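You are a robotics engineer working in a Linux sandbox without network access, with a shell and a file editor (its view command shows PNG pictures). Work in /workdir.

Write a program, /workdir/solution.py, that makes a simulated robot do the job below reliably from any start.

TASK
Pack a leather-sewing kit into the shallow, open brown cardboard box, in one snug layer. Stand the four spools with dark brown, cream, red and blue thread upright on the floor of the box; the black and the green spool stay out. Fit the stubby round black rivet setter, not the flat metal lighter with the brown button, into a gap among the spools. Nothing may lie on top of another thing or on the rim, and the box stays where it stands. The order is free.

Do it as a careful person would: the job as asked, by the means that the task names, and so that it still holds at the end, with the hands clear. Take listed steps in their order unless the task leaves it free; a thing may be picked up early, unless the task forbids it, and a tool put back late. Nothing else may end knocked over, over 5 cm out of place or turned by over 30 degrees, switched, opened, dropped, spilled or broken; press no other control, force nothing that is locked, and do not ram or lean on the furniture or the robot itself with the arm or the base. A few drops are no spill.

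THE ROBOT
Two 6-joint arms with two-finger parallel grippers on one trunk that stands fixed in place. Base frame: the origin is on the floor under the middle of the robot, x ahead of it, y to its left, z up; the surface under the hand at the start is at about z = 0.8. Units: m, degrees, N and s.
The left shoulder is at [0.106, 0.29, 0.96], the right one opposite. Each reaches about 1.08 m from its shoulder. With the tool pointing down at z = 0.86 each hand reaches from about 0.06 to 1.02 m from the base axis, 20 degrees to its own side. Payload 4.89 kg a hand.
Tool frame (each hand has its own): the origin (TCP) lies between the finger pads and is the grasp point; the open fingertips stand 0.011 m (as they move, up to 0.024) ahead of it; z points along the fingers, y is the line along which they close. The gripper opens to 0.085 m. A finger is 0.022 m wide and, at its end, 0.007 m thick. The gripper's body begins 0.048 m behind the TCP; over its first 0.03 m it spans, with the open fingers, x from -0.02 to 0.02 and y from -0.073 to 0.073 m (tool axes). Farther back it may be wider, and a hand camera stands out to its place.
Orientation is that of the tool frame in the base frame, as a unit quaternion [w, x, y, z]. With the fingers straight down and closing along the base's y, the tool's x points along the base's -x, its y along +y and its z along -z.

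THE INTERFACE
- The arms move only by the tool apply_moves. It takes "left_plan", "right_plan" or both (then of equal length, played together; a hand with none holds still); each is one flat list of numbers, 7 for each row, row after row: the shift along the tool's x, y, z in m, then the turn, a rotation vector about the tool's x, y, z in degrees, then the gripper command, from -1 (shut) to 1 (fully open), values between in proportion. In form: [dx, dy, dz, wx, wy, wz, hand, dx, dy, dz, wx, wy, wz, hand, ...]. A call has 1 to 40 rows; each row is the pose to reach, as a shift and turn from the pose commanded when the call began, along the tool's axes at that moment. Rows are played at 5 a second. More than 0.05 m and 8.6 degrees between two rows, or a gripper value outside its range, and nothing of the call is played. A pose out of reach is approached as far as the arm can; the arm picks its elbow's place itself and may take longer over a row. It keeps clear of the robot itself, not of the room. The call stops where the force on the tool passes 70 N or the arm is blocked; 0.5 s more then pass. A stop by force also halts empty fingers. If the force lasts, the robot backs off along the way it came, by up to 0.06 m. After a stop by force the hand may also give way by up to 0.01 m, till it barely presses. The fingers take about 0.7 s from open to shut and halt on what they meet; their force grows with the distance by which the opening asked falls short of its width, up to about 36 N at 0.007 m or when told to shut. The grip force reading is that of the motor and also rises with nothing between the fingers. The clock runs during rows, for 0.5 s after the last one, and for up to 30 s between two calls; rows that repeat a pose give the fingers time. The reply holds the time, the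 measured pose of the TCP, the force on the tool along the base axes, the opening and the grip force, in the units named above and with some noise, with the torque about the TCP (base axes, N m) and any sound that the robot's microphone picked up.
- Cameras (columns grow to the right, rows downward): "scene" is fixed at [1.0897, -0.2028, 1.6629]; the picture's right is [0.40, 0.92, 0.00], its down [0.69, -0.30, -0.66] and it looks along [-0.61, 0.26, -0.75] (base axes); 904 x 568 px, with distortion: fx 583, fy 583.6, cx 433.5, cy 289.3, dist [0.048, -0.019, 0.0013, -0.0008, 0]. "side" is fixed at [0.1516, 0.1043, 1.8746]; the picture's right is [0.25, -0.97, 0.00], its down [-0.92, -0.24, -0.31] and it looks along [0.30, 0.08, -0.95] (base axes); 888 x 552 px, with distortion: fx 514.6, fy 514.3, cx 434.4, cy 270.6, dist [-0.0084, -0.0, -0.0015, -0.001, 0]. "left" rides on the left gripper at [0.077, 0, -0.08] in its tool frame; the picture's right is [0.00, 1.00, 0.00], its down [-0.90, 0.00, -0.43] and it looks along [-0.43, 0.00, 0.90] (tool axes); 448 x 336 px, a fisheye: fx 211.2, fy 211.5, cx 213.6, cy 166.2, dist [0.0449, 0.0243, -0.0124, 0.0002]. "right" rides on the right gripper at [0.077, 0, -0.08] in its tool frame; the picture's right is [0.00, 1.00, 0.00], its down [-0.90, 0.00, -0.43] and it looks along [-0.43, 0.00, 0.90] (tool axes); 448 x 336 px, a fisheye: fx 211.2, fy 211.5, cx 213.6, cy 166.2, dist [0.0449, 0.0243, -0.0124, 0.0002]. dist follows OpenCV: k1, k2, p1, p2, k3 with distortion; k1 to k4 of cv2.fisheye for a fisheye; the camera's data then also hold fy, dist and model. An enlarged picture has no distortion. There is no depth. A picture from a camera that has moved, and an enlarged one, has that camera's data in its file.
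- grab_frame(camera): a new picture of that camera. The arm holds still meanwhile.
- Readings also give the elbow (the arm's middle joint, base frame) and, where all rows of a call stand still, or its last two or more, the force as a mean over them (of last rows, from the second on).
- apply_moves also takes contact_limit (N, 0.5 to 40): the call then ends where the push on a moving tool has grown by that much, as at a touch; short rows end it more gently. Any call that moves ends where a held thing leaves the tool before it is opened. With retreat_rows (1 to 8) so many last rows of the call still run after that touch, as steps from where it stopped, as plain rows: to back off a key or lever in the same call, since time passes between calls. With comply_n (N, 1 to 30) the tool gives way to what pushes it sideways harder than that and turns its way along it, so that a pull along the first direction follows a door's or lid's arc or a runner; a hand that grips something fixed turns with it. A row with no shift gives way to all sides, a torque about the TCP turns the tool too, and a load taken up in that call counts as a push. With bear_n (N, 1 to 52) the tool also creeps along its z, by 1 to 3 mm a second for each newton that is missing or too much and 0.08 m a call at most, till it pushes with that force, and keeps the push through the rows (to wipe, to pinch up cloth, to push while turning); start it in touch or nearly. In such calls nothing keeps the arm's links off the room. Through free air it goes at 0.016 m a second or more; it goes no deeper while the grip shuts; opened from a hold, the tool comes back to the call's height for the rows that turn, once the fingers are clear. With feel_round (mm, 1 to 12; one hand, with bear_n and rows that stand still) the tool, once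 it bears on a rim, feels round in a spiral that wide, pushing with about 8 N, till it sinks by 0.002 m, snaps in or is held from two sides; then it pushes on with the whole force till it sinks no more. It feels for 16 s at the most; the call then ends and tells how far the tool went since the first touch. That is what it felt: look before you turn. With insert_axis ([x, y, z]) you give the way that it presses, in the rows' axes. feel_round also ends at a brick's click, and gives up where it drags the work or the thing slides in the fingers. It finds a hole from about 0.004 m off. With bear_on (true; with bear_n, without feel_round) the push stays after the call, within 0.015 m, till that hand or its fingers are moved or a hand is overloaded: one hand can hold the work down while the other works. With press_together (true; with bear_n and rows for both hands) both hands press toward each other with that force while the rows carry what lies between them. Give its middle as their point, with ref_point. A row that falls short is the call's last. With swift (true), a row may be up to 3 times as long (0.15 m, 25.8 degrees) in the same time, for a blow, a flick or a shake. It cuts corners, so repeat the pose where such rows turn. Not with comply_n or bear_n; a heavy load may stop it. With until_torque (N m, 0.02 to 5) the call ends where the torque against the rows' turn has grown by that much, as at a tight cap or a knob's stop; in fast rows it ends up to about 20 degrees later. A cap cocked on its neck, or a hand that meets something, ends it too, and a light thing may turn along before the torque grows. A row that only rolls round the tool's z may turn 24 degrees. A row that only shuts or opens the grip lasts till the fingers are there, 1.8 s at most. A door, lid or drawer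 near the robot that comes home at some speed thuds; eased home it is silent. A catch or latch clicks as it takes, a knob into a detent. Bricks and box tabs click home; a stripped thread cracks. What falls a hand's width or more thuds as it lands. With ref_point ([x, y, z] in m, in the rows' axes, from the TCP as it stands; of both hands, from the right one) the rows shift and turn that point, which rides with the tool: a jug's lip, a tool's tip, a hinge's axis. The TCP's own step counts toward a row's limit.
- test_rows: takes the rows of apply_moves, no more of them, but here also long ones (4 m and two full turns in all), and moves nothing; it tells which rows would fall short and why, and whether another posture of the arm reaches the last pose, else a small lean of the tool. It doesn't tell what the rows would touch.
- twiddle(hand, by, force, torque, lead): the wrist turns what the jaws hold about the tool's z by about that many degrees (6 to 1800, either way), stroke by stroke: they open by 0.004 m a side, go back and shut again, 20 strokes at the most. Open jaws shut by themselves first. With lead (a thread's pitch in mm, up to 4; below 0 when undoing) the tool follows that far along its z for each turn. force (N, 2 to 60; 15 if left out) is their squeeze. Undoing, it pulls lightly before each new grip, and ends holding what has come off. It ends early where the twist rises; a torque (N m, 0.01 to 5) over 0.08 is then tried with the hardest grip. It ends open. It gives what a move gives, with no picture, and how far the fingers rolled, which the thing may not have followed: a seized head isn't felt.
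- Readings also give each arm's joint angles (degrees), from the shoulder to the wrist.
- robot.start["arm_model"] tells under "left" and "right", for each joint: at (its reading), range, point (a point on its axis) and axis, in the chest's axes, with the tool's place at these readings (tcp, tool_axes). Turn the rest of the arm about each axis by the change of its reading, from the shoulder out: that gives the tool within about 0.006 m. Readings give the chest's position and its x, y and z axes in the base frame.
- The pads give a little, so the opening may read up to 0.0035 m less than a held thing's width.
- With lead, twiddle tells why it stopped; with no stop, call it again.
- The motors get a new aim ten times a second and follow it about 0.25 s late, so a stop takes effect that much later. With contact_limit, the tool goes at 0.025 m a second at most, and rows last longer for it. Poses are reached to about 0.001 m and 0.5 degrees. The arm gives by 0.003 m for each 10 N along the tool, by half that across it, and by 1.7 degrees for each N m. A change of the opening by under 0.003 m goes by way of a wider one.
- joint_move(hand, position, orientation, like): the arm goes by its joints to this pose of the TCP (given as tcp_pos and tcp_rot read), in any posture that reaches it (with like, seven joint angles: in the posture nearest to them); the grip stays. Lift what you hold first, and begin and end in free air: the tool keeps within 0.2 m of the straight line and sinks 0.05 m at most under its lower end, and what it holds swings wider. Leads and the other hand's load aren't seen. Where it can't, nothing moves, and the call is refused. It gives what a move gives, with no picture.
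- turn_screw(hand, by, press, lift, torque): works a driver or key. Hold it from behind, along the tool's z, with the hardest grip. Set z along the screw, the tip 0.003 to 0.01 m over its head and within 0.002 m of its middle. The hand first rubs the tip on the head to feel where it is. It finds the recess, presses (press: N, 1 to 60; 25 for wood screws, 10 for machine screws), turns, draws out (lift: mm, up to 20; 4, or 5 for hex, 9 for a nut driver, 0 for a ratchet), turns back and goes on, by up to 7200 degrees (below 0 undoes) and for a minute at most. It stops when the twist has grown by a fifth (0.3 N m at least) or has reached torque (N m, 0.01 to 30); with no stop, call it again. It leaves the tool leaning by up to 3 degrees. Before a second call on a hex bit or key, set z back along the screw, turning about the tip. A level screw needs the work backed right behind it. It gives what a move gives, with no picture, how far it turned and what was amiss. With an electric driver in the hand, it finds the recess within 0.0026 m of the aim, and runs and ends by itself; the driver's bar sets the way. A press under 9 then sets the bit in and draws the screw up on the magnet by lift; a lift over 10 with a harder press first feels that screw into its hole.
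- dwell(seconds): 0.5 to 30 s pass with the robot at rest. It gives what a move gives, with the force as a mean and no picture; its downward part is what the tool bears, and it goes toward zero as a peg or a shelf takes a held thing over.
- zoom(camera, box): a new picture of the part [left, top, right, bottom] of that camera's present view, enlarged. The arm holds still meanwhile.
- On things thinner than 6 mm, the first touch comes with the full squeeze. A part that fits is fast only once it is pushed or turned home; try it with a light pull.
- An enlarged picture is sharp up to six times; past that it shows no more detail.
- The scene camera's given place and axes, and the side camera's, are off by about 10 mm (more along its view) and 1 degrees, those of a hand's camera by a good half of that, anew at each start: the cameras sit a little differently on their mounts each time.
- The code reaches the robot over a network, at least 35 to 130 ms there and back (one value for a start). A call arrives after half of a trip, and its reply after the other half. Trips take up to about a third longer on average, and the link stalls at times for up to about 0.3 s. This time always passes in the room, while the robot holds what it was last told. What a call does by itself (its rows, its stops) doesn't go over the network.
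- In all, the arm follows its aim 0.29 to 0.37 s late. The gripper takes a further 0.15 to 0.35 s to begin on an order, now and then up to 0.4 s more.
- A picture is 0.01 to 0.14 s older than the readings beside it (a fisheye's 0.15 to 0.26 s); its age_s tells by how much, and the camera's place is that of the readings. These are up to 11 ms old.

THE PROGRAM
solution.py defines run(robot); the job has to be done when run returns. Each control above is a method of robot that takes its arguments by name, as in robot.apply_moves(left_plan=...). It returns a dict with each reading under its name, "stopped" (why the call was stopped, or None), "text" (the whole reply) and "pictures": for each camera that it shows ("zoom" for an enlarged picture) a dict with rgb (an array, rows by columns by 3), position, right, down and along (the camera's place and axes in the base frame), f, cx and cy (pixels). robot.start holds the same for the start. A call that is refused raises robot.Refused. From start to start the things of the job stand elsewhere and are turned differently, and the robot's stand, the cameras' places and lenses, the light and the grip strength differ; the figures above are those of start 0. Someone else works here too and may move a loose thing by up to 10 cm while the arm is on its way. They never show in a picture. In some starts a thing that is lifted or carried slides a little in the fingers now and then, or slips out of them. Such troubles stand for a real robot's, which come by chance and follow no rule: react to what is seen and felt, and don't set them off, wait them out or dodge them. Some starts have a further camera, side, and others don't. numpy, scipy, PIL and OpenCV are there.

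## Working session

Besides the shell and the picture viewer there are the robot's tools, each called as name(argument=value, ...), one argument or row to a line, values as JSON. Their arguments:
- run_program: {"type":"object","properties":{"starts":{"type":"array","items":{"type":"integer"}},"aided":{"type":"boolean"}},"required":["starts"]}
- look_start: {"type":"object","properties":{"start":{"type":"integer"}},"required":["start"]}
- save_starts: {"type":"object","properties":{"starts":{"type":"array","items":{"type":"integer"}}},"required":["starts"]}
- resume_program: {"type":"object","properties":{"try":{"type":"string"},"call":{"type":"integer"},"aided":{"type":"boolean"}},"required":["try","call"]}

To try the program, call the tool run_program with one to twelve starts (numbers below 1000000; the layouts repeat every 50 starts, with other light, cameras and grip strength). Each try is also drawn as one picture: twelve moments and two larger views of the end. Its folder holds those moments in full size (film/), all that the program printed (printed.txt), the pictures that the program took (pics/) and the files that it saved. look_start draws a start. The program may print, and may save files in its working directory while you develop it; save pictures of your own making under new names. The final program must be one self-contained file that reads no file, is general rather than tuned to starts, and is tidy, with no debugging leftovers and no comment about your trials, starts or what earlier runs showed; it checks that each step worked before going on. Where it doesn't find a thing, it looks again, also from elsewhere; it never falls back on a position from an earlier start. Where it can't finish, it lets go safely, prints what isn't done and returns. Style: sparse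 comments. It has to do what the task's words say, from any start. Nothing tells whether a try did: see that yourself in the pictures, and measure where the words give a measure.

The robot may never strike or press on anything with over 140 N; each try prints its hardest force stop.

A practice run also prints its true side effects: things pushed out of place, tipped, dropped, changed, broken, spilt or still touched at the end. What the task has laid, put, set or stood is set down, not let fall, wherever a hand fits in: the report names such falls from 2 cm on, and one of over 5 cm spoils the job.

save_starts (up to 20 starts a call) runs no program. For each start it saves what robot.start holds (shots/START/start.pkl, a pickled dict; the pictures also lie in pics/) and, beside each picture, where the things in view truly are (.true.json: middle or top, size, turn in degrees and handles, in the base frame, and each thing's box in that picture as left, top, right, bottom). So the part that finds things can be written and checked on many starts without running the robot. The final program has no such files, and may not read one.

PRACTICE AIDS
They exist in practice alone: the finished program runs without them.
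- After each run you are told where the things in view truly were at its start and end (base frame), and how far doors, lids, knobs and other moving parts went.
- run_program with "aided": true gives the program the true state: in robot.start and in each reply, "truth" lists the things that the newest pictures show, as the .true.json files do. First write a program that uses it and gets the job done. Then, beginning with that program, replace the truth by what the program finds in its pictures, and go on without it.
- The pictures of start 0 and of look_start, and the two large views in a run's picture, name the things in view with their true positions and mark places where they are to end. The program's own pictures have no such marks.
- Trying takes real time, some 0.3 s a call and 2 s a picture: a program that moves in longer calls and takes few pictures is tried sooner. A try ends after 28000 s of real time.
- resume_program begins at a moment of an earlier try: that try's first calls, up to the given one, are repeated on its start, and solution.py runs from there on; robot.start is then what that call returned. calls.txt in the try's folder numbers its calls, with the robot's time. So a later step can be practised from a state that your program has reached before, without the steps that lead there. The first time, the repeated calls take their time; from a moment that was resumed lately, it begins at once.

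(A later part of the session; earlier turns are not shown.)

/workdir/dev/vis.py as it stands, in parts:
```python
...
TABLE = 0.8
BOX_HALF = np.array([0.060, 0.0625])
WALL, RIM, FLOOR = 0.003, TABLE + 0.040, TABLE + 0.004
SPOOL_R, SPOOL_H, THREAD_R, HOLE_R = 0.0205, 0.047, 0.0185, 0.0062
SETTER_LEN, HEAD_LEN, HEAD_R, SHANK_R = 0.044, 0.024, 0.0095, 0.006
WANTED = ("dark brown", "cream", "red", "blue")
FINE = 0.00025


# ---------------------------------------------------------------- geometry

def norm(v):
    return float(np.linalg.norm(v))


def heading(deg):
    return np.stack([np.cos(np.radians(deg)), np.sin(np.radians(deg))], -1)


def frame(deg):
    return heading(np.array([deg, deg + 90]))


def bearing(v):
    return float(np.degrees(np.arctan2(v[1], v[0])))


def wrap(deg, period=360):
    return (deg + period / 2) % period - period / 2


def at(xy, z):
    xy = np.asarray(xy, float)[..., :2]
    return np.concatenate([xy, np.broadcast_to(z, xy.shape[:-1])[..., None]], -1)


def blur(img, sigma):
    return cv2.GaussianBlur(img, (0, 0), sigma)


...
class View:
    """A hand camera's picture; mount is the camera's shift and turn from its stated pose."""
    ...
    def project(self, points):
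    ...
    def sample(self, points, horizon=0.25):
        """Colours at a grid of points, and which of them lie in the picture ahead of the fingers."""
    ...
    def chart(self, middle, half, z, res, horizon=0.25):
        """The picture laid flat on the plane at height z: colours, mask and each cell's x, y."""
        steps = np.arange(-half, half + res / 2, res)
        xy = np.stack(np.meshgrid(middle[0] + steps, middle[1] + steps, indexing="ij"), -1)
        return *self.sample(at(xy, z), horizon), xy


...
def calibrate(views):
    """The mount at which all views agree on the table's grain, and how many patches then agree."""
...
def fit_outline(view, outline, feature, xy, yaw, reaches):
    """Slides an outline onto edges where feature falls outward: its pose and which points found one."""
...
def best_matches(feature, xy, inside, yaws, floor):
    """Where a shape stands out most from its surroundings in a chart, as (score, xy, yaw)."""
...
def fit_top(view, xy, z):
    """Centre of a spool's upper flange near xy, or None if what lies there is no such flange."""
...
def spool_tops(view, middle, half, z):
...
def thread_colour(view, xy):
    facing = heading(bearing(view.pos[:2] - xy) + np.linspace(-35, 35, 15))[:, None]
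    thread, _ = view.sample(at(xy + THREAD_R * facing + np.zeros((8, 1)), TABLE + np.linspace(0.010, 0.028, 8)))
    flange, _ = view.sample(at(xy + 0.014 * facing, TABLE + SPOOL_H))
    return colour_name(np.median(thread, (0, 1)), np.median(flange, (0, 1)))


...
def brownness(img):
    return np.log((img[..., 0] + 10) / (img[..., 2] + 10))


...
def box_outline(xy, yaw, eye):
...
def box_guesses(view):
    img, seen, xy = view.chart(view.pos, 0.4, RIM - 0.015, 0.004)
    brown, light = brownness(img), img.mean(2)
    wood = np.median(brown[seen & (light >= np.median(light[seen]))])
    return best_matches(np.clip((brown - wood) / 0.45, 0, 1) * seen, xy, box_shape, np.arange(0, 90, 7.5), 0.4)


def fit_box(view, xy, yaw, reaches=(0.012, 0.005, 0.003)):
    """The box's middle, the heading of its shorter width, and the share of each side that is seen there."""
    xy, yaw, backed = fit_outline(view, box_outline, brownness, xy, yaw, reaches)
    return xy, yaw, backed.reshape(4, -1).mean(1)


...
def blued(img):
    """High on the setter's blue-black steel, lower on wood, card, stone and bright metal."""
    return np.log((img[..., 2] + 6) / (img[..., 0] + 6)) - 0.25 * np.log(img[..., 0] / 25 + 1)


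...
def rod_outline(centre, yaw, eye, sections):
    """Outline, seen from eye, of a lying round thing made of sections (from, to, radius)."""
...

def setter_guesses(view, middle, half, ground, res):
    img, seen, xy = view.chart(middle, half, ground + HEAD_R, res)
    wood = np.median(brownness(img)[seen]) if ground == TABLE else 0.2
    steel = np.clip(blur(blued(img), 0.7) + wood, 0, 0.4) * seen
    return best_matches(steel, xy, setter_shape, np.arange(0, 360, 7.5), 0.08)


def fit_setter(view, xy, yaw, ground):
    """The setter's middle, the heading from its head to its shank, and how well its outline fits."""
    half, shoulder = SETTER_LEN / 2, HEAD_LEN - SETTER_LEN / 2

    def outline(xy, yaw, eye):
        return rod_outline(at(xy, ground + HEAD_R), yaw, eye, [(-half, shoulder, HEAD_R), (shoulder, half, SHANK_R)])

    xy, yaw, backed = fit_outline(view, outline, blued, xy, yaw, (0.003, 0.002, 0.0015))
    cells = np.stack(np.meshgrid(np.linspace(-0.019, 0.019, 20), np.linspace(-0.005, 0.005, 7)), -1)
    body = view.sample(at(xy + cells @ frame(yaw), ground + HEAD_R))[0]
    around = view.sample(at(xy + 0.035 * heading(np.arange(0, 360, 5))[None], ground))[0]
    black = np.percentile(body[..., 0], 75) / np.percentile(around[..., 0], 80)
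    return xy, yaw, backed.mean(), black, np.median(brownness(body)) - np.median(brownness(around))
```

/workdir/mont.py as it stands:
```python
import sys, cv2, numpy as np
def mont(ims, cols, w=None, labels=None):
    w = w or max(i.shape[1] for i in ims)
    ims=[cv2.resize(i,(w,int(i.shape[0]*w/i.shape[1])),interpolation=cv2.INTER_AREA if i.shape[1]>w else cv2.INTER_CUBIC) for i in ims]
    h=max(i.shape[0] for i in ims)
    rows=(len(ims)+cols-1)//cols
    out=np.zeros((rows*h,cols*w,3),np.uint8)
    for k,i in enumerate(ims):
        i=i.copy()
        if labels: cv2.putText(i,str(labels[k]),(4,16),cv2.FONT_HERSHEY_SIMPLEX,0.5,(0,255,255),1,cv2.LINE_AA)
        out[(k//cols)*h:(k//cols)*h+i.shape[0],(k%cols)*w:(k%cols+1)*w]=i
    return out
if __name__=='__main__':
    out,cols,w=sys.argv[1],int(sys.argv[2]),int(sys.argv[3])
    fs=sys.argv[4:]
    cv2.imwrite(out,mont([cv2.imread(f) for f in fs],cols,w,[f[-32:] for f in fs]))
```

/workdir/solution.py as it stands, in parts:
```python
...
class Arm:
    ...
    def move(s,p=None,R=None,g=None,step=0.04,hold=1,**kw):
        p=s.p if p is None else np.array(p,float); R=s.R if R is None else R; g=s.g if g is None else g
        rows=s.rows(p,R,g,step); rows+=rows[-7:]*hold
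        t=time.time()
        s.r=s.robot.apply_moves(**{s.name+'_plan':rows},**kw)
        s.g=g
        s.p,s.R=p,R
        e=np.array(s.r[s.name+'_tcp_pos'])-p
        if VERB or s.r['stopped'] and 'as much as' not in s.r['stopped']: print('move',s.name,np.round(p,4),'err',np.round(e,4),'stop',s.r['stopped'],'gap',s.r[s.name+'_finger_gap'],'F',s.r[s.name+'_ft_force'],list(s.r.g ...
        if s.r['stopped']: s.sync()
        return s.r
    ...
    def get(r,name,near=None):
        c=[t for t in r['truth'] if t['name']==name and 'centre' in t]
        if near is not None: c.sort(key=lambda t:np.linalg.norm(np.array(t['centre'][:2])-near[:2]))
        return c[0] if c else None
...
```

```bash
cd /workdir/dev && python3 - <<'EOF'
s=open('vis.py').read()
a=s.index("def setter_guesses")
s=s[:a]+'''def setter_guesses(view, middle, half, ground, res):
    img, seen, xy = view.chart(middle, half, ground + HEAD_R, res)
    wood = min(np.median(brownness(img)[seen]), 0.25)
    steel = np.clip(blur(blued(img), 0.7) + wood + 0.15, 0, 0.5) * seen
    return best_matches(steel, xy, setter_shape, np.arange(0, 360, 7.5), 0.1)


def find_setter(view, middle, ground):
    """The setter's middle and the heading from its head to its shank in an enlarged view, or None."""
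    half, shoulder = SETTER_LEN / 2, HEAD_LEN - SETTER_LEN / 2
    sections = [(-half, shoulder, HEAD_R), (shoulder, half, SHANK_R)]
    cells = np.stack(np.meshgrid(np.linspace(-0.019, 0.019, 20), np.linspace(-0.004, 0.004, 5)), -1)

    def outline(xy, yaw, eye):
        return rod_outline(at(xy, ground + HEAD_R), yaw, eye, sections)

    found, best = None, 0.78
    for _, guess, turned in setter_guesses(view, middle, 0.06, ground, 0.001)[:3]:
        for swing in (0, -10, 10, 180):
            xy, yaw, backed = fit_outline(view, outline, blued, guess, turned + swing, (0.003, 0.002, 0.0015))
            body = np.median(view.sample(at(xy + cells @ frame(yaw), ground + HEAD_R))[0], (0, 1))
            black = body[0] < 0.4 * np.percentile(view.rgb[..., 0], 90) and abs(brownness(body)) < 0.4
            if black and backed.mean() > best:
                found, best = (xy, yaw), backed.mean()
    return found
'''
open('vis.py','w').write(s)
EOF
cat > ctl.py <<'EOF'


# ---------------------------------------------------------------- arms

class Setback(Exception):
    """A step that did not work out; the job goes on from a new look."""


class Missing(Exception):
    """Something that no look has shown."""


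def turn(vector):
    return Rotation.from_rotvec(vector, degrees=True).as_matrix()


def pointing(yaw, roll=0, pitch=0):
    """Tool axes with the fingers down, facing yaw, camera behind; roll swings the tips left, pitch back."""
    return turn([0, 0, yaw]) @ turn([roll, 0, 0]) @ turn([0, pitch, 0]) @ np.diag([-1.0, 1.0, -1.0])


def fingertip(gap):
    """How far the fingertips stand ahead of the TCP."""
    return np.interp(gap, [0.021, 0.042, 0.051, 0.064, 0.085], [0.024, 0.0221, 0.0206, 0.0181, 0.0109])


class Hand:
    def __init__(self, robot, name):
        self.robot, self.name = robot, name
        self.base = np.array(robot.start["arm_model"][name]["point"][0][:2])
        self.side = np.sign(self.base[1])
        self.mount, self.grip = np.zeros(6), 1.0
        self.taken_from = None
        self.read(robot.start)
        self.aim = self.rot

    def read(self, reply):
        self.pos = np.array(reply[f"{self.name}_tcp_pos"], float)
        self.rot = Rotation.from_quat(np.roll(reply[f"{self.name}_tcp_rot"], -1)).as_matrix()
        self.gap = reply[f"{self.name}_finger_gap"]

    def twist(self, xy, yaw):
        """How far the wrist is turned from the middle of its range when it faces yaw over xy."""
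        return wrap(yaw - bearing(xy[:2] - self.base) - 12 * self.side)

    def easier(self, xy, yaw):
        return min((yaw, yaw + 180), key=lambda option: abs(self.twist(xy, option)))

    def play(self, rows, **options):
        plan = [float(value) for row in rows for value in (*row, self.grip)]
        reply = self.robot.apply_moves(**{f"{self.name}_plan": plan}, **options)
        self.read(reply)
        return not reply["stopped"]

    def move(self, pos, rot=None, step=0.04, **options):
        """Straight to a pose, never turning through the wrist's stop. False if something halted it."""
        self.aim = self.aim if rot is None else rot
        for _ in range(6):
            spin = sum(sign * (self.twist(p, bearing(r[:, 1]) - 90) + bearing(p[:2] - self.base))
                       for sign, p, r in ((1, pos, self.aim), (-1, self.pos, self.rot)))
            lean = Rotation.from_matrix(self.aim @ (turn([0, 0, spin]) @ self.rot).T).as_rotvec(degrees=True)
            count = int(max(norm(pos - self.pos) / step, (abs(spin) + norm(lean)) / 8)) + 1
            rows = []
            for t in np.arange(1, min(count, 20) + 1) / count:
                swing = Rotation.from_matrix(self.rot.T @ turn(t * lean) @ turn([0, 0, t * spin]) @ self.rot)
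                rows.append([*self.rot.T @ (pos - self.pos) * t, *swing.as_rotvec(degrees=True)])
            if not self.play(rows, **options):
                return False
            if count <= 20:
                break
        return True

    def settle(self, pos, rot=None, step=0.04):
        for _ in range(3):
            if not self.move(pos, rot, step):
                raise Setback("the hand was halted")
            if norm(self.pos - pos) < 0.0005:
                break
        if norm(self.pos - pos) > 0.003:
            raise Setback("a place is out of reach")

    def rise(self, z):
        if self.pos[2] < z - 0.005:
            self.move(at(self.pos, z), step=0.02)

    def fly(self, pos, rot=None, step=0.04):
        """Over the top of the kit; the crowded back of the bench is entered and left head-on."""
        self.rise(CLEAR)
        stops = [np.array([BACK, end[1], max(self.pos[2], pos[2])]) for end in (self.pos, pos) if end[0] > BACK + 0.05]
        if len(stops) == 2 and abs(pos[1] - self.pos[1]) < 0.12:
            stops = []
        for stop in (*stops, pos):
            if not self.move(stop, rot, step):
                raise Setback("the hand was halted")

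    def lower(self, pos, overshoot=0.0):
        """Gently down to pos; a touch above it counts once it is felt twice. Gives the height still left."""
        last = np.inf
        for _ in range(4):
            self.move(pos - [0, 0, overshoot], step=0.005, contact_limit=5)
            left = self.pos[2] - pos[2]
            if left < 0.001 or last - left < 0.0015:
                break
            last = left
            self.move(self.pos + [0, 0, 0.003])
        return left

    def open(self, gap):
        grip = float(np.clip(2 * gap / OPEN - 1, -1, 1))
        if grip != self.grip:
            self.grip = grip
            self.play([[0] * 6])
        self.taken_from = None

    def grasp(self, width):
        self.open(0)
        self.taken_from = self.pos, self.aim
        if abs(self.gap - width) > 0.0045:
            self.open(max(self.gap, width) + 0.01)
            raise Setback("the grip missed")

    def holds(self):
        return self.taken_from is not None and self.gap > 0.008

    def release(self):
        self.open(self.gap + 0.01)
        self.rise(CLEAR)

    def put_back(self):
        if self.holds():
            pos, rot = self.taken_from
            self.rise(CLEAR)
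            self.move(at(pos, CLEAR), rot)
            self.lower(pos, overshoot=0.004)
        self.release()

    def park(self):
        self.rise(0.97)
        self.fly(np.array([0.45, 0.48 * self.side, 1.12]), pointing(0))

    def look(self):
        return View(self.robot.grab_frame(camera=self.name)["pictures"][self.name], self.mount)

    def look_from(self, pos, rot):
        self.fly(pos, rot)
        return self.look()

    def zoom(self, view, point, radius):
        """An enlarged picture of what lies round a point of the present view."""
        size = np.array(view.rgb.shape[1::-1])
        half = int(np.clip(view.focal[0] * radius / norm(point - view.pos), 30, size.min() / 2 - 1))
        middle = np.clip(view.project(point), half, size - half).astype(int)
        box = [*(middle - half).tolist(), *(middle + half).tolist()]
        return View(self.robot.zoom(camera=self.name, box=box)["pictures"]["zoom"], self.mount)


# ---------------------------------------------------------------- the job

def room(xy, yaw, reach, obstacles):
    """Least distance from the two fingers, standing within reach of xy, to obstacles (x, y, radius)."""
    if not len(obstacles):
        return np.inf
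    obstacles = np.array(obstacles)
    beyond = np.abs((obstacles[:, :2] - xy) @ frame(yaw).T) - [0.011, reach]
    return (np.hypot(*np.maximum(beyond, 0).T) - obstacles[:, 2]).min()


class Job:
    def __init__(self, robot):
        self.robot = robot
        self.hands = [Hand(robot, "left"), Hand(robot, "right")]
        self.hand = self.hands[0]
        self.box, self.box_leads = None, []
        self.loose, self.foreign, self.packed = [], [], []
        self.setter_packed = False

    def use(self, xy):
        hand = min(self.hands, key=lambda h: norm(h.base - xy[:2]))
        if hand is not self.hand:
            self.hand.park()
            self.hand = hand
        return hand

    # ---- looking

    def survey(self):
        """Each hand calibrates its camera on the wood grain; the same views show box and spools."""
        for hand in self.hands:
            hand.park()
        for hand in self.hands:
            self.use(hand.base)
            views = []
            for shift in (0, 0.05):
                for x, y, z, yaw, pitch in SURVEY:
                    pos = np.array([x, (y + shift) * hand.side, z])
                    views.append(hand.look_from(pos, pointing(yaw * hand.side, pitch=pitch)))
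                hand.mount, agreeing = calibrate(views)
                if agreeing > 200:
                    break
            for view in views:
                self.note_spools(view)
                self.box_leads += box_guesses(view)

    def tour(self, lookouts):
        """Views of the bench from one lookout after another."""
        for x, y, z, yaw in lookouts:
            hand = self.use(np.array([x, y]))
            hand.open(OPEN)
            yield hand.look_from(np.array([x, y, z]), pointing(yaw))

    def in_box(self, xy, margin=0.0):
        return self.box is not None and (np.abs(frame(self.box[1]) @ (xy - self.box[0])) < BOX_HALF + margin).all()

    def note_spools(self, view):
        tops = [xy for xy in spool_tops(view, view.pos, 0.36, TABLE + SPOOL_H)
                if min(norm(xy - hand.base) for hand in self.hands) < REACH
                and all(norm(xy - other) > 0.03 for other in self.foreign) and not self.in_box(xy)]
        self.loose = tops + [xy for xy in self.loose if all(norm(xy - top) > 0.035 for top in tops)]
        return tops

    def find_box(self):
        """Measures the box from above and gives that enlarged view."""
        lookouts = self.tour(sorted(LOOKOUTS, key=lambda l: l[1] * self.hand.side < 0))
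        leads = self.box_leads if self.box is None else [(1, *self.box)]
        for _ in range(14):
            while not leads:
                view = None if self.hand.holds() else next(lookouts, None)
                if view is None:
                    raise (Setback if self.hand.holds() else Missing)("the box is not to be seen")
                leads = box_guesses(view)
            _, xy, yaw = max(leads, key=lambda lead: lead[0])
            hand = self.hand if norm(xy - self.hand.base) < REACH - 0.05 or self.hand.holds() else self.use(xy)
            facing = hand.easier(xy, bearing(hand.aim[:, 1]) - 90)
            view = hand.look_from(at(xy + 0.047 * heading(facing), 0.97), pointing(facing))
            close = hand.zoom(view, at(xy, RIM), 0.095)
            found, yaw, sides = max((fit_box(close, xy, yaw + k) for k in (0, 90)), key=lambda fit: fit[2].sum())
            if sides.mean() > 0.6 and np.sort(sides)[1] > 0.5:
                self.box = found, yaw
                return view, close
            leads = [lead for lead in leads + box_guesses(view) if norm(lead[1] - xy) > 0.008]
        raise Missing("the box is not to be seen")

    def inspect(self):
        if self.hand.pos[2] > CLEAR - 0.01:
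            self.hand.open(OPEN)
        view, close = self.find_box()
        self.packed = [xy for xy in spool_tops(close, self.box[0], 0.075, FLOOR + SPOOL_H) if self.in_box(xy, -0.018)]
        setter = find_setter(close, self.box[0], FLOOR)
        self.setter_packed = setter is not None and self.in_box(setter[0], -0.01)
        self.note_spools(view)
        self.loose = [xy for xy in self.loose if not self.in_box(xy)]

    def corners(self):
        return self.box[0] + (np.array([[1, 1], [1, -1], [-1, 1], [-1, -1]]) * CORNER) @ frame(self.box[1])

    def free_corners(self, spools):
        corners = list(self.corners())
        for xy in sorted(spools, key=lambda xy: min(norm(xy - c) for c in corners)):
            corners.pop(int(np.argmin([norm(xy - c) for c in corners])))
        return corners

    def obstacles(self, xy):
        walls = box_outline(*self.box, at(self.box[0], 1))[0]
        spools = [s for s in self.loose + self.foreign + self.packed if norm(s - xy) > 0.02]
        return [(*p[:2], 0.003) for p in walls] + [(*s, SPOOL_R) for s in spools]

    # ---- spools

    def next_spool(self):
        """Brings a hand to rest over a wanted spool; gives its place and the corner it is to fill."""
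        lookouts = self.tour(sorted(LOOKOUTS, key=lambda l: l[1] * self.hand.side < 0))
        for _ in range(20):
            while not self.loose:
                view = next(lookouts, None)
                if view is None:
                    raise Missing("a spool is not to be seen")
                self.note_spools(view)
            xy = min(self.loose, key=lambda s: norm(s - self.hand.pos[:2]) + (s[1] * self.hand.side < 0))
            hand = self.use(xy)
            corner = max(self.free_corners(self.packed), key=lambda c: norm(c - xy))
            wish, obstacles = hand.easier(xy, bearing(corner - self.box[0]) + 90), self.obstacles(xy)
            yaw = max((hand.easier(xy, wish + d) for d in np.arange(0, 180, 15)),
                      key=lambda y: min(room(xy, y, 0.047, obstacles), 0.015) - abs(wrap(y - wish)) * 1e-5)
            hand.open(0.065)
            view = hand.look_from(at(xy, 0.92), pointing(yaw))
            self.loose = [s for s in self.loose if norm(s - xy) > 0.02]
            seen = [top for top in self.note_spools(view) if norm(top - xy) < 0.02]
            if not seen:
                self.note_spools(hand.look_from(at(xy, 1.06), pointing(yaw)))
                continue
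            close = hand.zoom(view, at(seen[0], TABLE + 0.035), 0.04)
            top = fit_top(close, seen[0], TABLE + SPOOL_H)
            if top is None or norm(top - seen[0]) > 0.0015 or norm(top - xy) > 0.006:
                continue
            self.loose = [s for s in self.loose if norm(s - top) > 0.02]
            if thread_colour(close, top) in WANTED:
                return top, corner
            self.foreign.append(top)
        raise Setback("no spool held still")

    def carry(self, pos, rot):
        """Takes what is held to a pose over the box and checks that the box is still there."""
        hand = self.hand
        try:
            hand.fly(pos, rot, step=0.03)
            hand.settle(pos, rot)
        finally:
            if not hand.holds():
                raise Setback("it slipped out of the fingers")
        xy, yaw, sides = fit_box(hand.zoom(hand.look(), at(self.box[0], RIM), 0.08), *self.box, (0.004, 0.003))
        if min(sides[::2].max(), sides[1::2].max()) < 0.25 or norm(xy - self.box[0]) > 0.005:
            raise Setback("the box is not where it was")

    def fetch_spool(self):
        xy, corner = self.next_spool()
        hand, grip_z = self.hand, SPOOL_H - 0.028 + fingertip(2 * SPOOL_R)
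        hand.settle(at(xy, 0.885), step=0.02)
        if hand.lower(at(xy, TABLE + grip_z)) > 0.004:
            raise Setback("something is in the fingers' way")
        hand.grasp(SPOOL_GAP)
        hand.rise(CLEAR)
        diagonal = bearing(corner - self.box[0])
        place = self.box[0] + 0.02 * heading(diagonal)
        self.carry(at(place, CLEAR), pointing(hand.easier(place, diagonal + 90)))
        if hand.lower(at(place, FLOOR + grip_z), overshoot=0.004) > 0.028:
            raise Setback("the spool did not reach the floor of the box")
        hand.release()

    def stray_spool(self, tolerance):
        """A packed spool that is not yet in its corner, with that corner."""
        for k, xy in enumerate(self.packed):
            corner = min(self.free_corners(self.packed[:k] + self.packed[k + 1:]), key=lambda c: norm(c - xy))
            if (np.abs(frame(self.box[1]) @ (xy - self.box[0])) < CORNER - tolerance).any():
                return xy, corner
        return None

    def snug(self, xy, corner):
        """Moves a spool into a corner by its top flange, with the fingers above the rim."""
        hand, z = self.hand, RIM + 0.0025 + fingertip(2 * SPOOL_R)
        others = [(*s, SPOOL_R) for s in self.packed if norm(s - xy) > 0.02]
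        wish = hand.easier(xy, bearing(corner - self.box[0]) + 90)
        yaw = max((hand.easier(xy, wish + d) for d in np.arange(0, 180, 15)),
                  key=lambda y: min(room(xy, y, 0.037, others), room(corner, y, 0.037, others), 0.008)
                  - abs(wrap(y - wish)) * 1e-5)
        hand.open(0.054)
        hand.settle(at(xy, 0.89), pointing(yaw))
        if hand.lower(at(xy, z)) > 0.003:
            raise Setback("something is in the fingers' way")
        hand.grasp(SPOOL_GAP)
        hand.taken_from = None
        hand.move(at(xy, z + 0.003))
        hand.settle(at(corner, z + 0.003), step=0.005)
        hand.lower(at(corner, z), overshoot=0.003)
        hand.release()

    # ---- setter

    def spot_setter(self):
        for view in self.tour(BACK_LOOKOUTS + LOOKOUTS):
            leads = [xy for _, xy, _ in setter_guesses(view, view.pos, 0.3, TABLE, 0.002)
                     if min(norm(xy - hand.base) for hand in self.hands) < REACH + 0.08]
            for xy in leads[:4]:
                found = find_setter(self.hand.zoom(view, at(xy, TABLE + HEAD_R), 0.06), xy, TABLE)
                if found:
                    return found
        raise Missing("the rivet setter is not to be seen")

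    def fetch_setter(self):
        xy, axis = self.spot_setter()
        for _ in range(4):
            hand = self.use(xy)
            yaw = hand.easier(xy, axis - 90)
            sign = 1 if abs(wrap(yaw - axis + 90)) < 90 else -1
            hand.open(0.056)
            view = hand.look_from(at(xy + 0.07 * heading(yaw), 0.9), pointing(yaw, roll=14 * sign))
            found = find_setter(hand.zoom(view, at(xy, TABLE + HEAD_R), 0.05), xy, TABLE)
            if found is None:
                raise Setback("the rivet setter is not where it was")
            steady, (xy, axis) = norm(found[0] - xy) < 0.005 and abs(wrap(found[1] - axis)) < 10, found
            if steady:
                break
        else:
            raise Setback("the rivet setter did not hold still")

        # Pinched by its ends, the finger at the shank staying above whatever lies beside it.
        rot = pointing(axis - 90 * sign, roll=8 * sign)
        far_tip = at(xy + SETTER_GAP / 2 * heading(axis), TABLE + 0.0125)
        grip = far_tip - rot @ [0, sign * SETTER_GAP / 2, fingertip(SETTER_GAP)]
        hand.settle(grip + [0, 0, 0.045], rot)
        if hand.lower(grip) > 0.0015:
            raise Setback("something is in the fingers' way")
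        hand.grasp(SETTER_GAP)
        hand.move(at(hand.pos, CLEAR), step=0.01)

        place = np.mean(self.packed, 0)
        self.carry(at(place, CLEAR), pointing(hand.easier(place, self.box[1] + 90)))
        if hand.lower(at(place, grip[2] + FLOOR - TABLE), overshoot=0.008) > 0.008:
            raise Setback("the rivet setter did not reach the floor of the box")
        hand.release()

    # ---- the whole

    def pack(self):
        self.survey()
        snugs = 0
        for _ in range(40):
            try:
                self.inspect()
                stray = None if self.setter_packed else self.stray_spool(0.003 + 0.001 * max(snugs - 1, 0))
                snugs = snugs + 1 if stray else 0
                if stray:
                    self.snug(*stray)
                elif len(self.packed) < len(WANTED):
                    self.fetch_spool()
                elif not self.setter_packed:
                    self.fetch_setter()
                else:
                    return
            except Setback as setback:
                print(f"Trying again: {setback}.")
                self.hand.put_back()

    def report(self):
        undone = [f"{len(WANTED) - len(self.packed)} of the spools"] if len(self.packed) < len(WANTED) else []
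        undone += [] if self.setter_packed else ["the rivet setter"]
        print(f"Not packed: {' and '.join(undone)}." if undone else "The kit is packed.")


def run(robot):
    job = Job(robot)
    for stage in (job.pack, lambda: job.hand.put_back(), lambda: job.hand.park()):
        try:
            stage()
        except (Missing, Setback, robot.Refused) as reason:
            print(f"Giving up: {reason}.")
    job.report()
EOF
python3 - <<'EOF'
s=open('vis.py').read()
s=s.replace('FINE = 0.00025\n','''FINE = 0.00025

OPEN, SPOOL_GAP, SETTER_GAP = 0.085, 0.0395, 0.045
CLEAR = TABLE + 0.115
REACH, BACK = 0.9, 0.62
CORNER = BOX_HALF - WALL - SPOOL_R - 0.0018

# Hand poses for looking: x, y, z, yaw and (survey only) pitch.
SURVEY = [(0.45, 0.48, 1.12, 0, 0), (0.45, 0.15, 1.12, 0, 0), (0.46, 0.2, 0.97, -80, 0),
          (0.44, 0.25, 1.02, -150, 0), (0.5, 0.25, 0.95, 0, 15), (0.45, 0.25, 0.97, 80, 0)]
LOOKOUTS = [(x, y * side, z, 0) for side in (1, -1) for x, y, z in
            ((0.42, 0.1, 1.06), (0.42, 0.35, 1.06), (0.42, 0.6, 1.06), (0.62, 0.45, 1.15), (0.62, 0.12, 1.15))]
BACK_LOOKOUTS = [(0.74, 0.08, 1.15, -150), (0.8, 0.02, 1.15, -100)]
''')
open('vis.py','w').write(s)
EOF
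cat > hook.py <<'EOF'


# ==== dev hook
import sys, pickle, traceback, time
_run = run
class _Spy:
    def __init__(s, r):
        s.r = r; s.start = r.start; s.Refused = r.Refused; s.log = []; s.n = 0; s.f = open('log.txt', 'w'); s.last = {}; s.t = 0
    def say(s, *a): print(*a, file=s.f, flush=True)
    def __getattr__(s, name):
        def call(**kw):
            r = getattr(s.r, name)(**kw); s.n += 1
            st = []; f = sys._getframe(1); job = hand = None
            while f and f.f_code.co_name != 'run':
                st.append(f.f_code.co_name); me = f.f_locals.get('self')
                if isinstance(me, Hand): hand = me
                if isinstance(me, Job): job = me
                f = f.f_back
            tag = '<'.join(x for x in st if x not in ('play', 'move', 'pack', '<lambda>'))
            s.t = r.get('t', s.t)
            if r.get('pictures'):
                s.log.append(dict(n=s.n, tag=tag, hand=hand.name, pic=list(r['pictures'].values())[0], mount=hand.mount.copy(), truth=r.get('truth', [])))
                s.say(s.n, s.t, name, tag)
            elif hand is not None and hand.name + '_tcp_pos' in r:
                h = hand.name; p = np.array(r[h + '_tcp_pos']); held = ''
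                for t in r.get('truth', []):
                    if t['name'] in ('thread spool', 'rivet setter') and 'centre' in t and norm(t['centre'] - p) < 0.06:
                        R = Rotation.from_quat(np.roll(r[h + '_tcp_rot'], -1)).as_matrix()
                        held += ' %s%s tilt%s' % (t['name'][:6], np.round(R.T @ (t['centre'] - p) * 1000).astype(int).tolist(), t['tilt'])
                snd = [l for l in r['text'].split('\n') if 'sound' in l or 'hear' in l]
                s.say(s.n, s.t, h[0], tag, np.round(p, 4).tolist(), 'gap', r[h + '_finger_gap'], 'F', list(map(float, r[h + '_ft_force'])), held, (r['stopped'] or '')[:90], *snd)
            return r
        return call
def run(robot):
    spy = _Spy(robot); t0 = time.time()
    import builtins
    globals()['print'] = lambda *a, **k: builtins.print(*a, **k) if k.get('file') else (builtins.print(spy.n, *a), builtins.print('>>>', *a, file=spy.f))
    try: _run(spy)
    except Exception: builtins.print(traceback.format_exc()[-1200:])
    finally: pickle.dump(spy.log, open('ex.pkl', 'wb')); builtins.print('t', spy.t, 'real %.0f' % (time.time() - t0))
EOF
cat vis.py ctl.py hook.py > ../solution.py && cd .. && python3 -c "import solution"
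```

```text
(no output)
```

run_program(
  starts=[1,2],
  aided=true,
)

```text
start 1: the program ran to its end; ended at 321 s after 219 calls; force stops 0; side effects: none; picture: runs/009_start1/film.png
truly, at the start (base frame, m): thread spool middle [0.432, 0.253, 0.823], turned 95.0 degrees; gift box top [0.562, 0.117, 0.804], turned 165.0 degrees; thread spool middle [0.372, 0.016, 0.823], turned -171.0 degrees; thread spool middle [0.357, -0.276, 0.823], turned -108.0 degrees; thread spool middle [0.526, -0.394, 0.823], turned 101.0 degrees; rivet setter middle [0.855, 0.087, 0.81], turned -85.0 degrees; clamp knob middle [0.76, 0.253, 0.88], turned to 0.0 degrees (shut -660.0, open 1800.0); moving jaw middle [0.809, 0.272, 0.935], slid to 0.0 (shut -0.006, open 0.015); gift box middle [0.562, 0.117, 0.82], turned 165.0 degrees; unstitched key pouch middle [0.905, 0.297, 1.06], turned -87.0 degrees; sanding block middle [0.655, -0.22, 0.815], turned -85.0 degrees; edge slicker middle [0.688, -0.37, 0.812], turned -8.0 degrees; leather coaster middle [0.775, -0.3, 0.802], turned -30.0 degrees; wool dauber middle [0.687, -0.093, 0.807], turned 112.0 degrees; waxed thread middle [0.947, 0.307, 0.928]; harness needle middle [0.914, 0.226, 0.83], turned 2.0 degrees
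truly, at the end (base frame, m): thread spool middle [0.585, 0.073, 0.827], turned 95.0 degrees; gift box top [0.562, 0.117, 0.804], turned 165.0 degrees; thread spool middle [0.519, 0.09, 0.827], turned -170.0 degrees; thread spool middle [0.605, 0.145, 0.827], turned 72.0 degrees; thread spool middle [0.537, 0.163, 0.827], turned 98.0 degrees; rivet setter middle [0.561, 0.117, 0.814], turned -105.0 degrees; hard felt block middle [0.68, -0.54, 0.809], turned -70.0 degrees; edge slicker middle [0.688, -0.37, 0.812], turned -8.0 degrees; glue brush middle [0.63, 0.7, 0.805], turned -86.0 degrees; edge burnisher plug middle [0.805, -0.597, 0.9], turned 180.0 degrees; sanding block middle [0.655, -0.22, 0.815], turned -85.0 degrees
truly, parts that move: clamp knob turns from -660 (shut) to 1800 (open) degrees: 0 at the start, 0 to 0 on the way, 0 at the end; moving jaw slides from -6 (shut) to 15 (open) mm: 0 at the start, 0 to 0 on the way, 0 at the end; lighter button slides from 0 (shut) to 3 (open) mm: -0 at the start, -0 to -0 on the way, -0 at the end
219 The kit is packed.
t 321.2 real 265

start 2: the program ran to its end; ended at 396 s after 361 calls; force stops 0; side effects: none; picture: runs/009_start2/film.png
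truly, at the start (base frame, m): thread spool middle [0.579, 0.244, 0.823], turned -150.0 degrees; gift box top [0.541, 0.043, 0.804], turned -80.0 degrees; thread spool middle [0.444, -0.077, 0.823], turned 77.0 degrees; thread spool middle [0.377, -0.437, 0.823], turned -46.0 degrees; thread spool middle [0.358, -0.351, 0.823], turned 21.0 degrees; rivet setter middle [0.855, 0.087, 0.81], turned -85.0 degrees; gift box middle [0.541, 0.043, 0.82], turned -80.0 degrees; sanding block middle [0.655, -0.22, 0.815], turned -85.0 degrees; clamp knob middle [0.76, 0.253, 0.88], turned to 0.0 degrees (shut -660.0, open 1800.0); wool dauber middle [0.702, -0.044, 0.807], turned 120.0 degrees; edge slicker middle [0.688, -0.37, 0.812], turned -8.0 degrees; moving jaw middle [0.809, 0.272, 0.935], slid to 0.0 (shut -0.006, open 0.015); wool dauber middle [0.687, -0.093, 0.807], turned 112.0 degrees; leather coaster middle [0.775, -0.3, 0.802], turned -30.0 degrees; unstitched key pouch middle [0.905, 0.297, 1.06], turned -87.0 degrees; mini lighter middle [0.869, 0.072, 0.806], turned -75.0 degrees
truly, at the end (base frame, m): thread spool middle [0.511, 0.002, 0.827], turned -149.0 degrees; gift box top [0.542, 0.044, 0.804], turned -79.0 degrees; thread spool middle [0.572, 0.084, 0.827], turned 76.0 degrees; thread spool middle [0.584, 0.016, 0.827], turned -53.0 degrees; thread spool middle [0.498, 0.071, 0.827], turned 24.0 degrees; rivet setter middle [0.54, 0.041, 0.814], turned 11.0 degrees; hard felt block middle [0.68, -0.54, 0.809], turned -70.0 degrees; edge slicker middle [0.688, -0.37, 0.812], turned -8.0 degrees; glue brush middle [0.63, 0.7, 0.805], turned -86.0 degrees; edge burnisher plug middle [0.805, -0.597, 0.9], turned 180.0 degrees; sanding block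 middle [0.655, -0.22, 0.815], turned -85.0 degrees
truly, parts that move: clamp knob turns from -660 (shut) to 1800 (open) degrees: 0 at the start, 0 to 0 on the way, 0 at the end; moving jaw slides from -6 (shut) to 15 (open) mm: 0 at the start, 0 to 0 on the way, 0 at the end; lighter button slides from 0 (shut) to 3 (open) mm: -0 at the start, -0 to -0 on the way, -0 at the end
135 Trying again: no spool held still.
204 Trying again: no spool held still.
361 The kit is packed.
t 395.8 real 369
```

```bash
cd /workdir && sed -n 28,95p runs/009_start2/log.txt | cut -c1-200; echo ...; tail -42 runs/009_start2/log.txt | cut -c1-220
```

```text
28 50.6 r fly<look_from<survey [0.4498, -0.2502, 0.9709] gap 0.0849 F [0.3, -0.4, 0.5]  
29 50.6 grab_frame look<look_from<survey
30 60.5 r fly<look_from<find_box<inspect [0.5224, 0.0415, 0.9695] gap 0.0849 F [-0.5, 0.4, -0.4]  
31 61.8 r fly<look_from<find_box<inspect [0.5356, 0.0846, 0.9707] gap 0.0849 F [-1.2, -0.2, 0.0]  
32 61.8 grab_frame look<look_from<find_box<inspect
33 61.8 zoom zoom<find_box<inspect
34 63.9 r open<next_spool<fetch_spool [0.5357, 0.0846, 0.9704] gap 0.0652 F [-0.3, -0.4, 0.2]  
35 68.2 r fly<look_from<next_spool<fetch_spool [0.4423, -0.0784, 0.9208] gap 0.0652 F [0.0, 0.0, 0.5]  
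36 68.2 grab_frame look<look_from<next_spool<fetch_spool
37 68.2 zoom zoom<next_spool<fetch_spool
38 69.7 r settle<fetch_spool [0.4447, -0.0781, 0.8863] gap 0.0652 F [0.2, -0.9, -0.2]  
39 70.5 r settle<fetch_spool [0.4442, -0.0771, 0.8852] gap 0.0652 F [-0.6, 0.0, 0.2]  
40 71.4 r settle<fetch_spool [0.4442, -0.0774, 0.8844] gap 0.0652 F [0.5, 0.1, -0.1]  
41 73.9 r lower<fetch_spool [0.4448, -0.0788, 0.8402] gap 0.0652 F [0.3, -0.2, 0.1]  thread[2, 1, 17] tilt0 
42 76.0 r open<grasp<fetch_spool [0.445, -0.0788, 0.8403] gap 0.038 F [0.1, -0.7, 0.3]  thread[2, -1, 16] tilt0 
43 77.5 r rise<fetch_spool [0.4438, -0.0807, 0.917] gap 0.038 F [0.7, 0.3, -0.2]  thread[2, 0, 17] tilt0 
44 79.4 r fly<carry<fetch_spool [0.5531, 0.0608, 0.9155] gap 0.038 F [0.4, -0.3, -0.2]  thread[2, 0, 22] tilt0 
45 80.3 r settle<carry<fetch_spool [0.5525, 0.058, 0.9137] gap 0.038 F [0.2, 1.5, 0.1]  thread[2, 0, 22] tilt0 
46 81.2 r settle<carry<fetch_spool [0.5516, 0.0573, 0.9147] gap 0.038 F [0.6, 0.2, -0.8]  thread[2, 0, 22] tilt0 
47 82.0 r settle<carry<fetch_spool [0.5515, 0.0594, 0.9145] gap 0.038 F [0.2, 0.2, -0.4]  thread[2, 0, 22] tilt0 
48 82.0 grab_frame look<carry<fetch_spool
49 82.0 zoom zoom<carry<fetch_spool
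50 85.9 r lower<fetch_spool [0.5518, 0.0596, 0.8496] gap 0.038 F [0.7, 0.4, 1.7]  thread[2, 0, 22] tilt0 stopped in row 15 (right hand): the force on the tool changed by as much as was asked; the
51 86.8 r lower<fetch_spool [0.5511, 0.059, 0.8524] gap 0.038 F [0.7, -0.3, -0.4]  thread[2, 0, 22] tilt0 
52 88.0 r lower<fetch_spool [0.552, 0.0587, 0.8496] gap 0.038 F [-0.5, -0.2, 0.8]  thread[2, 0, 22] tilt0 stopped in row 3 (right hand): the force on the tool changed by as much as was asked; the 
53 89.3 r open<release<fetch_spool [0.552, 0.0588, 0.8497] gap 0.048 F [0.0, -0.3, -0.3]  thread[2, 0, 23] tilt0 
54 90.8 r rise<release<fetch_spool [0.5521, 0.0573, 0.9162] gap 0.048 F [-0.5, 0.2, -0.9]  
55 92.3 r open<inspect [0.5521, 0.0574, 0.9162] gap 0.0849 F [-0.4, 1.4, 0.9]  
56 93.3 r fly<look_from<find_box<inspect [0.5794, 0.0153, 0.9704] gap 0.0849 F [0.5, 0.8, -0.1]  
57 93.3 grab_frame look<look_from<find_box<inspect
58 93.3 zoom zoom<find_box<inspect
59 95.9 r open<snug [0.5791, 0.0155, 0.9703] gap 0.054 F [0.6, 0.0, -0.1]  
60 97.1 r settle<snug [0.5497, 0.059, 0.8868] gap 0.054 F [0.8, 0.4, 0.4]  thread[0, 1, 60] tilt0 
61 98.0 r settle<snug [0.55, 0.0601, 0.8902] gap 0.054 F [0.7, -1.0, -0.3]  
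62 99.9 r lower<snug [0.5502, 0.0604, 0.8655] gap 0.054 F [-0.2, 0.0, 0.9]  thread[0, 0, 39] tilt0 
63 102.0 r open<grasp<snug [0.55, 0.0604, 0.8654] gap 0.0377 F [0.4, -0.1, 0.1]  thread[-1, 0, 38] tilt0 
64 102.9 r snug [0.5501, 0.0604, 0.8679] gap 0.0377 F [0.3, 0.0, 0.4]  thread[0, 0, 38] tilt0 
65 105.0 r settle<snug [0.5707, 0.0829, 0.8673] gap 0.0377 F [1.0, 0.3, 0.2]  thread[0, 0, 37] tilt0 
66 105.9 r settle<snug [0.5714, 0.0832, 0.8686] gap 0.0377 F [0.5, -0.1, -1.1]  thread[0, 0, 38] tilt1 
67 106.8 r settle<snug [0.5719, 0.0849, 0.8673] gap 0.0377 F [0.3, 0.4, 0.3]  thread[0, 0, 37] tilt0 
68 108.0 r lower<snug [0.5712, 0.0843, 0.8653] gap 0.0377 F [-0.2, -0.4, -0.2]  thread[-1, 0, 38] tilt0 stopped in row 2 (right hand): the force on the tool changed by as much as was asked; the 
69 109.2 r open<release<snug [0.5711, 0.0844, 0.8653] gap 0.0482 F [0.4, 0.1, -0.9]  thread[-1, 0, 38] tilt0 
70 110.5 r rise<release<snug [0.5713, 0.0842, 0.9144] gap 0.0482 F [0.1, -0.1, 0.1]  
71 112.0 r open<inspect [0.5713, 0.0842, 0.9144] gap 0.0852 F [-0.1, 1.3, -0.4]  
72 113.3 r fly<look_from<find_box<inspect [0.5779, 0.0132, 0.9698] gap 0.0852 F [-1.2, 0.2, -0.3]  
73 113.3 grab_frame look<look_from<find_box<inspect
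74 113.3 zoom zoom<find_box<inspect
75 115.9 r open<next_spool<fetch_spool [0.5777, 0.0137, 0.9697] gap 0.0654 F [0.3, -1.0, 0.0]  
76 119.0 r fly<look_from<next_spool<fetch_spool [0.3586, -0.3507, 0.9208] gap 0.0654 F [-0.8, -0.2, -0.6]  
77 119.0 grab_frame look<look_from<next_spool<fetch_spool
78 119.0 zoom zoom<next_spool<fetch_spool
79 120.3 r fly<look_from<next_spool<fetch_spool [0.3578, -0.3525, 0.92] gap 0.0654 F [0.0, 0.2, 0.1]  
80 120.3 grab_frame look<look_from<next_spool<fetch_spool
81 120.3 zoom zoom<next_spool<fetch_spool
82 121.6 r fly<look_from<next_spool<fetch_spool [0.3565, -0.3508, 0.9202] gap 0.0654 F [1.1, 0.3, 0.8]  
83 121.6 grab_frame look<look_from<next_spool<fetch_spool
84 121.6 zoom zoom<next_spool<fetch_spool
85 122.9 r fly<look_from<next_spool<fetch_spool [0.3566, -0.351, 0.9202] gap 0.0654 F [0.8, -0.4, -1.1]  
86 122.9 grab_frame look<look_from<next_spool<fetch_spool
87 122.9 zoom zoom<next_spool<fetch_spool
88 124.2 r fly<look_from<next_spool<fetch_spool [0.3566, -0.3509, 0.9202] gap 0.0654 F [0.1, -0.4, 0.6]  
89 124.2 grab_frame look<look_from<next_spool<fetch_spool
90 124.2 zoom zoom<next_spool<fetch_spool
91 125.5 r fly<look_from<next_spool<fetch_spool [0.3587, -0.3505, 0.9191] gap 0.0654 F [0.7, 0.7, -0.2]  
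92 125.5 grab_frame look<look_from<next_spool<fetch_spool
93 125.5 zoom zoom<next_spool<fetch_spool
94 126.8 r fly<look_from<next_spool<fetch_spool [0.3574, -0.3504, 0.9202] gap 0.0654 F [0.7, -0.4, -0.3]  
95 126.8 grab_frame look<look_from<next_spool<fetch_spool
...
321 341.8 l settle<snug [0.5135, 0.0028, 0.8675] gap 0.0381 F [-1.0, 0.1, -1.0]  thread[1, 0, 38] tilt0 
322 342.7 l settle<snug [0.5122, 0.0034, 0.8674] gap 0.0381 F [0.1, 1.3, 0.1]  thread[1, 0, 38] tilt1 
323 343.6 l settle<snug [0.5113, 0.0025, 0.8674] gap 0.0381 F [-0.9, 0.2, 0.4]  thread[1, 0, 38] tilt0 
324 344.8 l lower<snug [0.5119, 0.0018, 0.8656] gap 0.0381 F [0.9, -0.2, 0.1]  thread[1, 0, 39] tilt0 stopped in row 2 (left hand): the force on the tool changed by as much as was asked; the c
325 346.1 l open<release<snug [0.5116, 0.0026, 0.8657] gap 0.0481 F [-0.8, -0.4, -0.7]  thread[0, -1, 39] tilt0 
326 347.4 l rise<release<snug [0.5092, 0.0001, 0.9156] gap 0.0481 F [0.6, -0.3, -0.3]  
327 348.8 l open<inspect [0.509, -0.0001, 0.9152] gap 0.0851 F [-0.1, -0.2, -0.9]  
328 350.1 l fly<look_from<find_box<inspect [0.5824, 0.0157, 0.9699] gap 0.0851 F [0.3, 0.0, 0.0]  
329 350.1 grab_frame look<look_from<find_box<inspect
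330 350.1 zoom zoom<find_box<inspect
331 354.9 l fly<look_from<tour<spot_setter<fetch_setter [0.6204, 0.0811, 1.15] gap 0.0851 F [0.1, 0.2, 1.1]  
332 356.4 l fly<look_from<tour<spot_setter<fetch_setter [0.7363, 0.0799, 1.1518] gap 0.0851 F [-0.6, 0.3, 0.0]  
333 356.4 grab_frame look<look_from<tour<spot_setter<fetch_setter
334 356.4 zoom zoom<spot_setter<fetch_setter
335 359.1 l open<fetch_setter [0.7365, 0.08, 1.1514] gap 0.0559 F [0.1, 0.1, -0.6]  
336 362.0 l fly<look_from<fetch_setter [0.8662, 0.0203, 0.8992] gap 0.0559 F [0.3, -0.6, 0.2]  
337 362.0 grab_frame look<look_from<fetch_setter
338 362.0 zoom zoom<fetch_setter
339 363.6 l settle<fetch_setter [0.8511, 0.0867, 0.8778] gap 0.0559 F [0.0, 0.3, 0.0]  
340 364.5 l settle<fetch_setter [0.8534, 0.0861, 0.8743] gap 0.0559 F [-0.8, -0.1, 0.5]  
341 365.4 l settle<fetch_setter [0.8543, 0.0867, 0.8755] gap 0.0559 F [0.3, -0.7, 0.2]  
342 367.9 l lower<fetch_setter [0.8544, 0.0848, 0.8313] gap 0.0559 F [-0.2, -0.1, -0.1]  rivet [2, -2, 21] tilt90 
343 369.8 l open<grasp<fetch_setter [0.8543, 0.0848, 0.8314] gap 0.0443 F [0.3, 0.0, -1.0]  rivet [2, 0, 22] tilt90 
344 372.3 l fetch_setter [0.8547, 0.0838, 0.9139] gap 0.0443 F [0.4, -0.1, -0.9]  rivet [2, -1, 22] tilt91 
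345 375.8 l fly<carry<fetch_setter [0.6212, 0.0833, 0.9144] gap 0.0438 F [0.1, -0.5, -0.7]  rivet [2, 0, 22] tilt94 
346 377.1 l fly<carry<fetch_setter [0.5425, 0.0432, 0.9156] gap 0.0438 F [0.0, -0.6, -0.4]  rivet [2, 0, 23] tilt94 
347 377.9 l settle<carry<fetch_setter [0.5411, 0.0435, 0.9153] gap 0.0438 F [0.0, 0.1, -0.8]  rivet [2, 0, 22] tilt94 
348 378.8 l settle<carry<fetch_setter [0.5402, 0.0429, 0.9149] gap 0.0438 F [0.3, 0.3, -1.6]  rivet [2, 0, 23] tilt94 
349 379.7 l settle<carry<fetch_setter [0.5403, 0.043, 0.915] gap 0.0438 F [0.4, -0.9, -0.6]  rivet [2, 0, 23] tilt94 
350 379.7 grab_frame look<carry<fetch_setter
351 379.7 zoom zoom<carry<fetch_setter
352 384.2 l lower<fetch_setter [0.5409, 0.0443, 0.8362] gap 0.0438 F [-0.5, -1.0, 0.6]  thread[37, -36, 9] tilt0 thread[-38, 34, 9] tilt0 thread[-37, -35, 10] tilt0 thread[38, 34, 9] tilt0 rivet [2, 0, 22] tilt94 stopped
353 385.1 l lower<fetch_setter [0.54, 0.0437, 0.838] gap 0.0438 F [0.2, 0.5, -0.4]  thread[36, -36, 11] tilt0 thread[-39, 34, 11] tilt0 thread[-38, -35, 11] tilt0 thread[36, 35, 11] tilt0 rivet [2, 0, 23] tilt94 
354 386.2 l lower<fetch_setter [0.5408, 0.0429, 0.8362] gap 0.0438 F [0.6, -0.1, 0.0]  thread[37, -35, 9] tilt0 thread[-38, 35, 9] tilt0 thread[-38, -34, 9] tilt0 thread[37, 35, 9] tilt0 rivet [2, 0, 22] tilt94 stopped i
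355 387.5 l open<release<fetch_setter [0.5411, 0.0424, 0.8363] gap 0.0546 F [0.8, 1.1, 0.2]  thread[37, -34, 9] tilt0 thread[-38, 35, 9] tilt0 thread[-37, -34, 10] tilt0 thread[37, 36, 9] tilt0 rivet [1, -1, 22] tilt90 
356 389.0 l rise<release<fetch_setter [0.5411, 0.0422, 0.9145] gap 0.0546 F [0.2, -1.0, 0.2]  
357 390.5 l open<inspect [0.5411, 0.0422, 0.9147] gap 0.0849 F [0.8, 0.2, 0.3]  
358 391.6 l fly<look_from<find_box<inspect [0.5871, 0.0519, 0.9675] gap 0.0849 F [0.7, -0.7, 0.2]  
359 391.6 grab_frame look<look_from<find_box<inspect
360 391.6 zoom zoom<find_box<inspect
361 395.8 l fly<park [0.4518, 0.4817, 1.1253] gap 0.0849 F [0.0, 0.3, 0.2]  
>>> The kit is packed.
```

```bash
cd /workdir/dev && cat > data.py <<'EOF'
import pickle,glob,os,sys,time
sys.path.insert(0,'/workdir/dev'); sys.path.insert(0,'/workdir')
from vis import *
from mont import mont
np.set_printoptions(suppress=True,linewidth=200)
def load(d):
    o=pickle.load(open(d+'/ex.pkl','rb')); M={}
    for e in o: M[e['hand']]=e['mount']
    for e in o: e['v']=View(e['pic'],M[e['hand']]); e['zoom']=e['v'].fisheye is None; e['run']=d.split('/')[-1]
    return o
def runs(pat): return sorted(glob.glob('/workdir/runs/'+pat))
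def things(T,name): return [t for t in T if t['name']==name and 'centre' in t]
def bgr(img): return np.clip(img,0,255).astype(np.uint8)[...,::-1].copy()
def show(es,cols=4,w=400,out='/workdir/v/a.png'): cv2.imwrite(out,mont([bgr(e['v'].rgb) for e in es],cols,w,['%s %d'%(e['run'][4:],e['n']) for e in es]))
EOF
cat > t.py <<'EOF'
from data import *
D=load(runs('009_start2')[0]); E={e['n']:e for e in D}
for n in (36,37,77,78,80,81):
    e=E[n]; v=e['v']; S=min(things(e['truth'],'thread spool'),key=lambda t:norm(t['centre']-v.pos)); c=np.array(S['centre'][:2])
    print(n,c,fit_top(v,c,TABLE+SPOOL_H))
show([E[n] for n in (36,37,77,78)])
EOF
python3 t.py
```

```text
36 [ 0.444 -0.077] [ 0.44465996 -0.07751717]
37 [ 0.444 -0.077] [ 0.44429183 -0.0777132 ]
77 [ 0.377 -0.437] [ 0.37634049 -0.4395162 ]
78 [ 0.377 -0.437] None
80 [ 0.377 -0.437] [ 0.37645726 -0.43838943]
81 [ 0.377 -0.437] None
```

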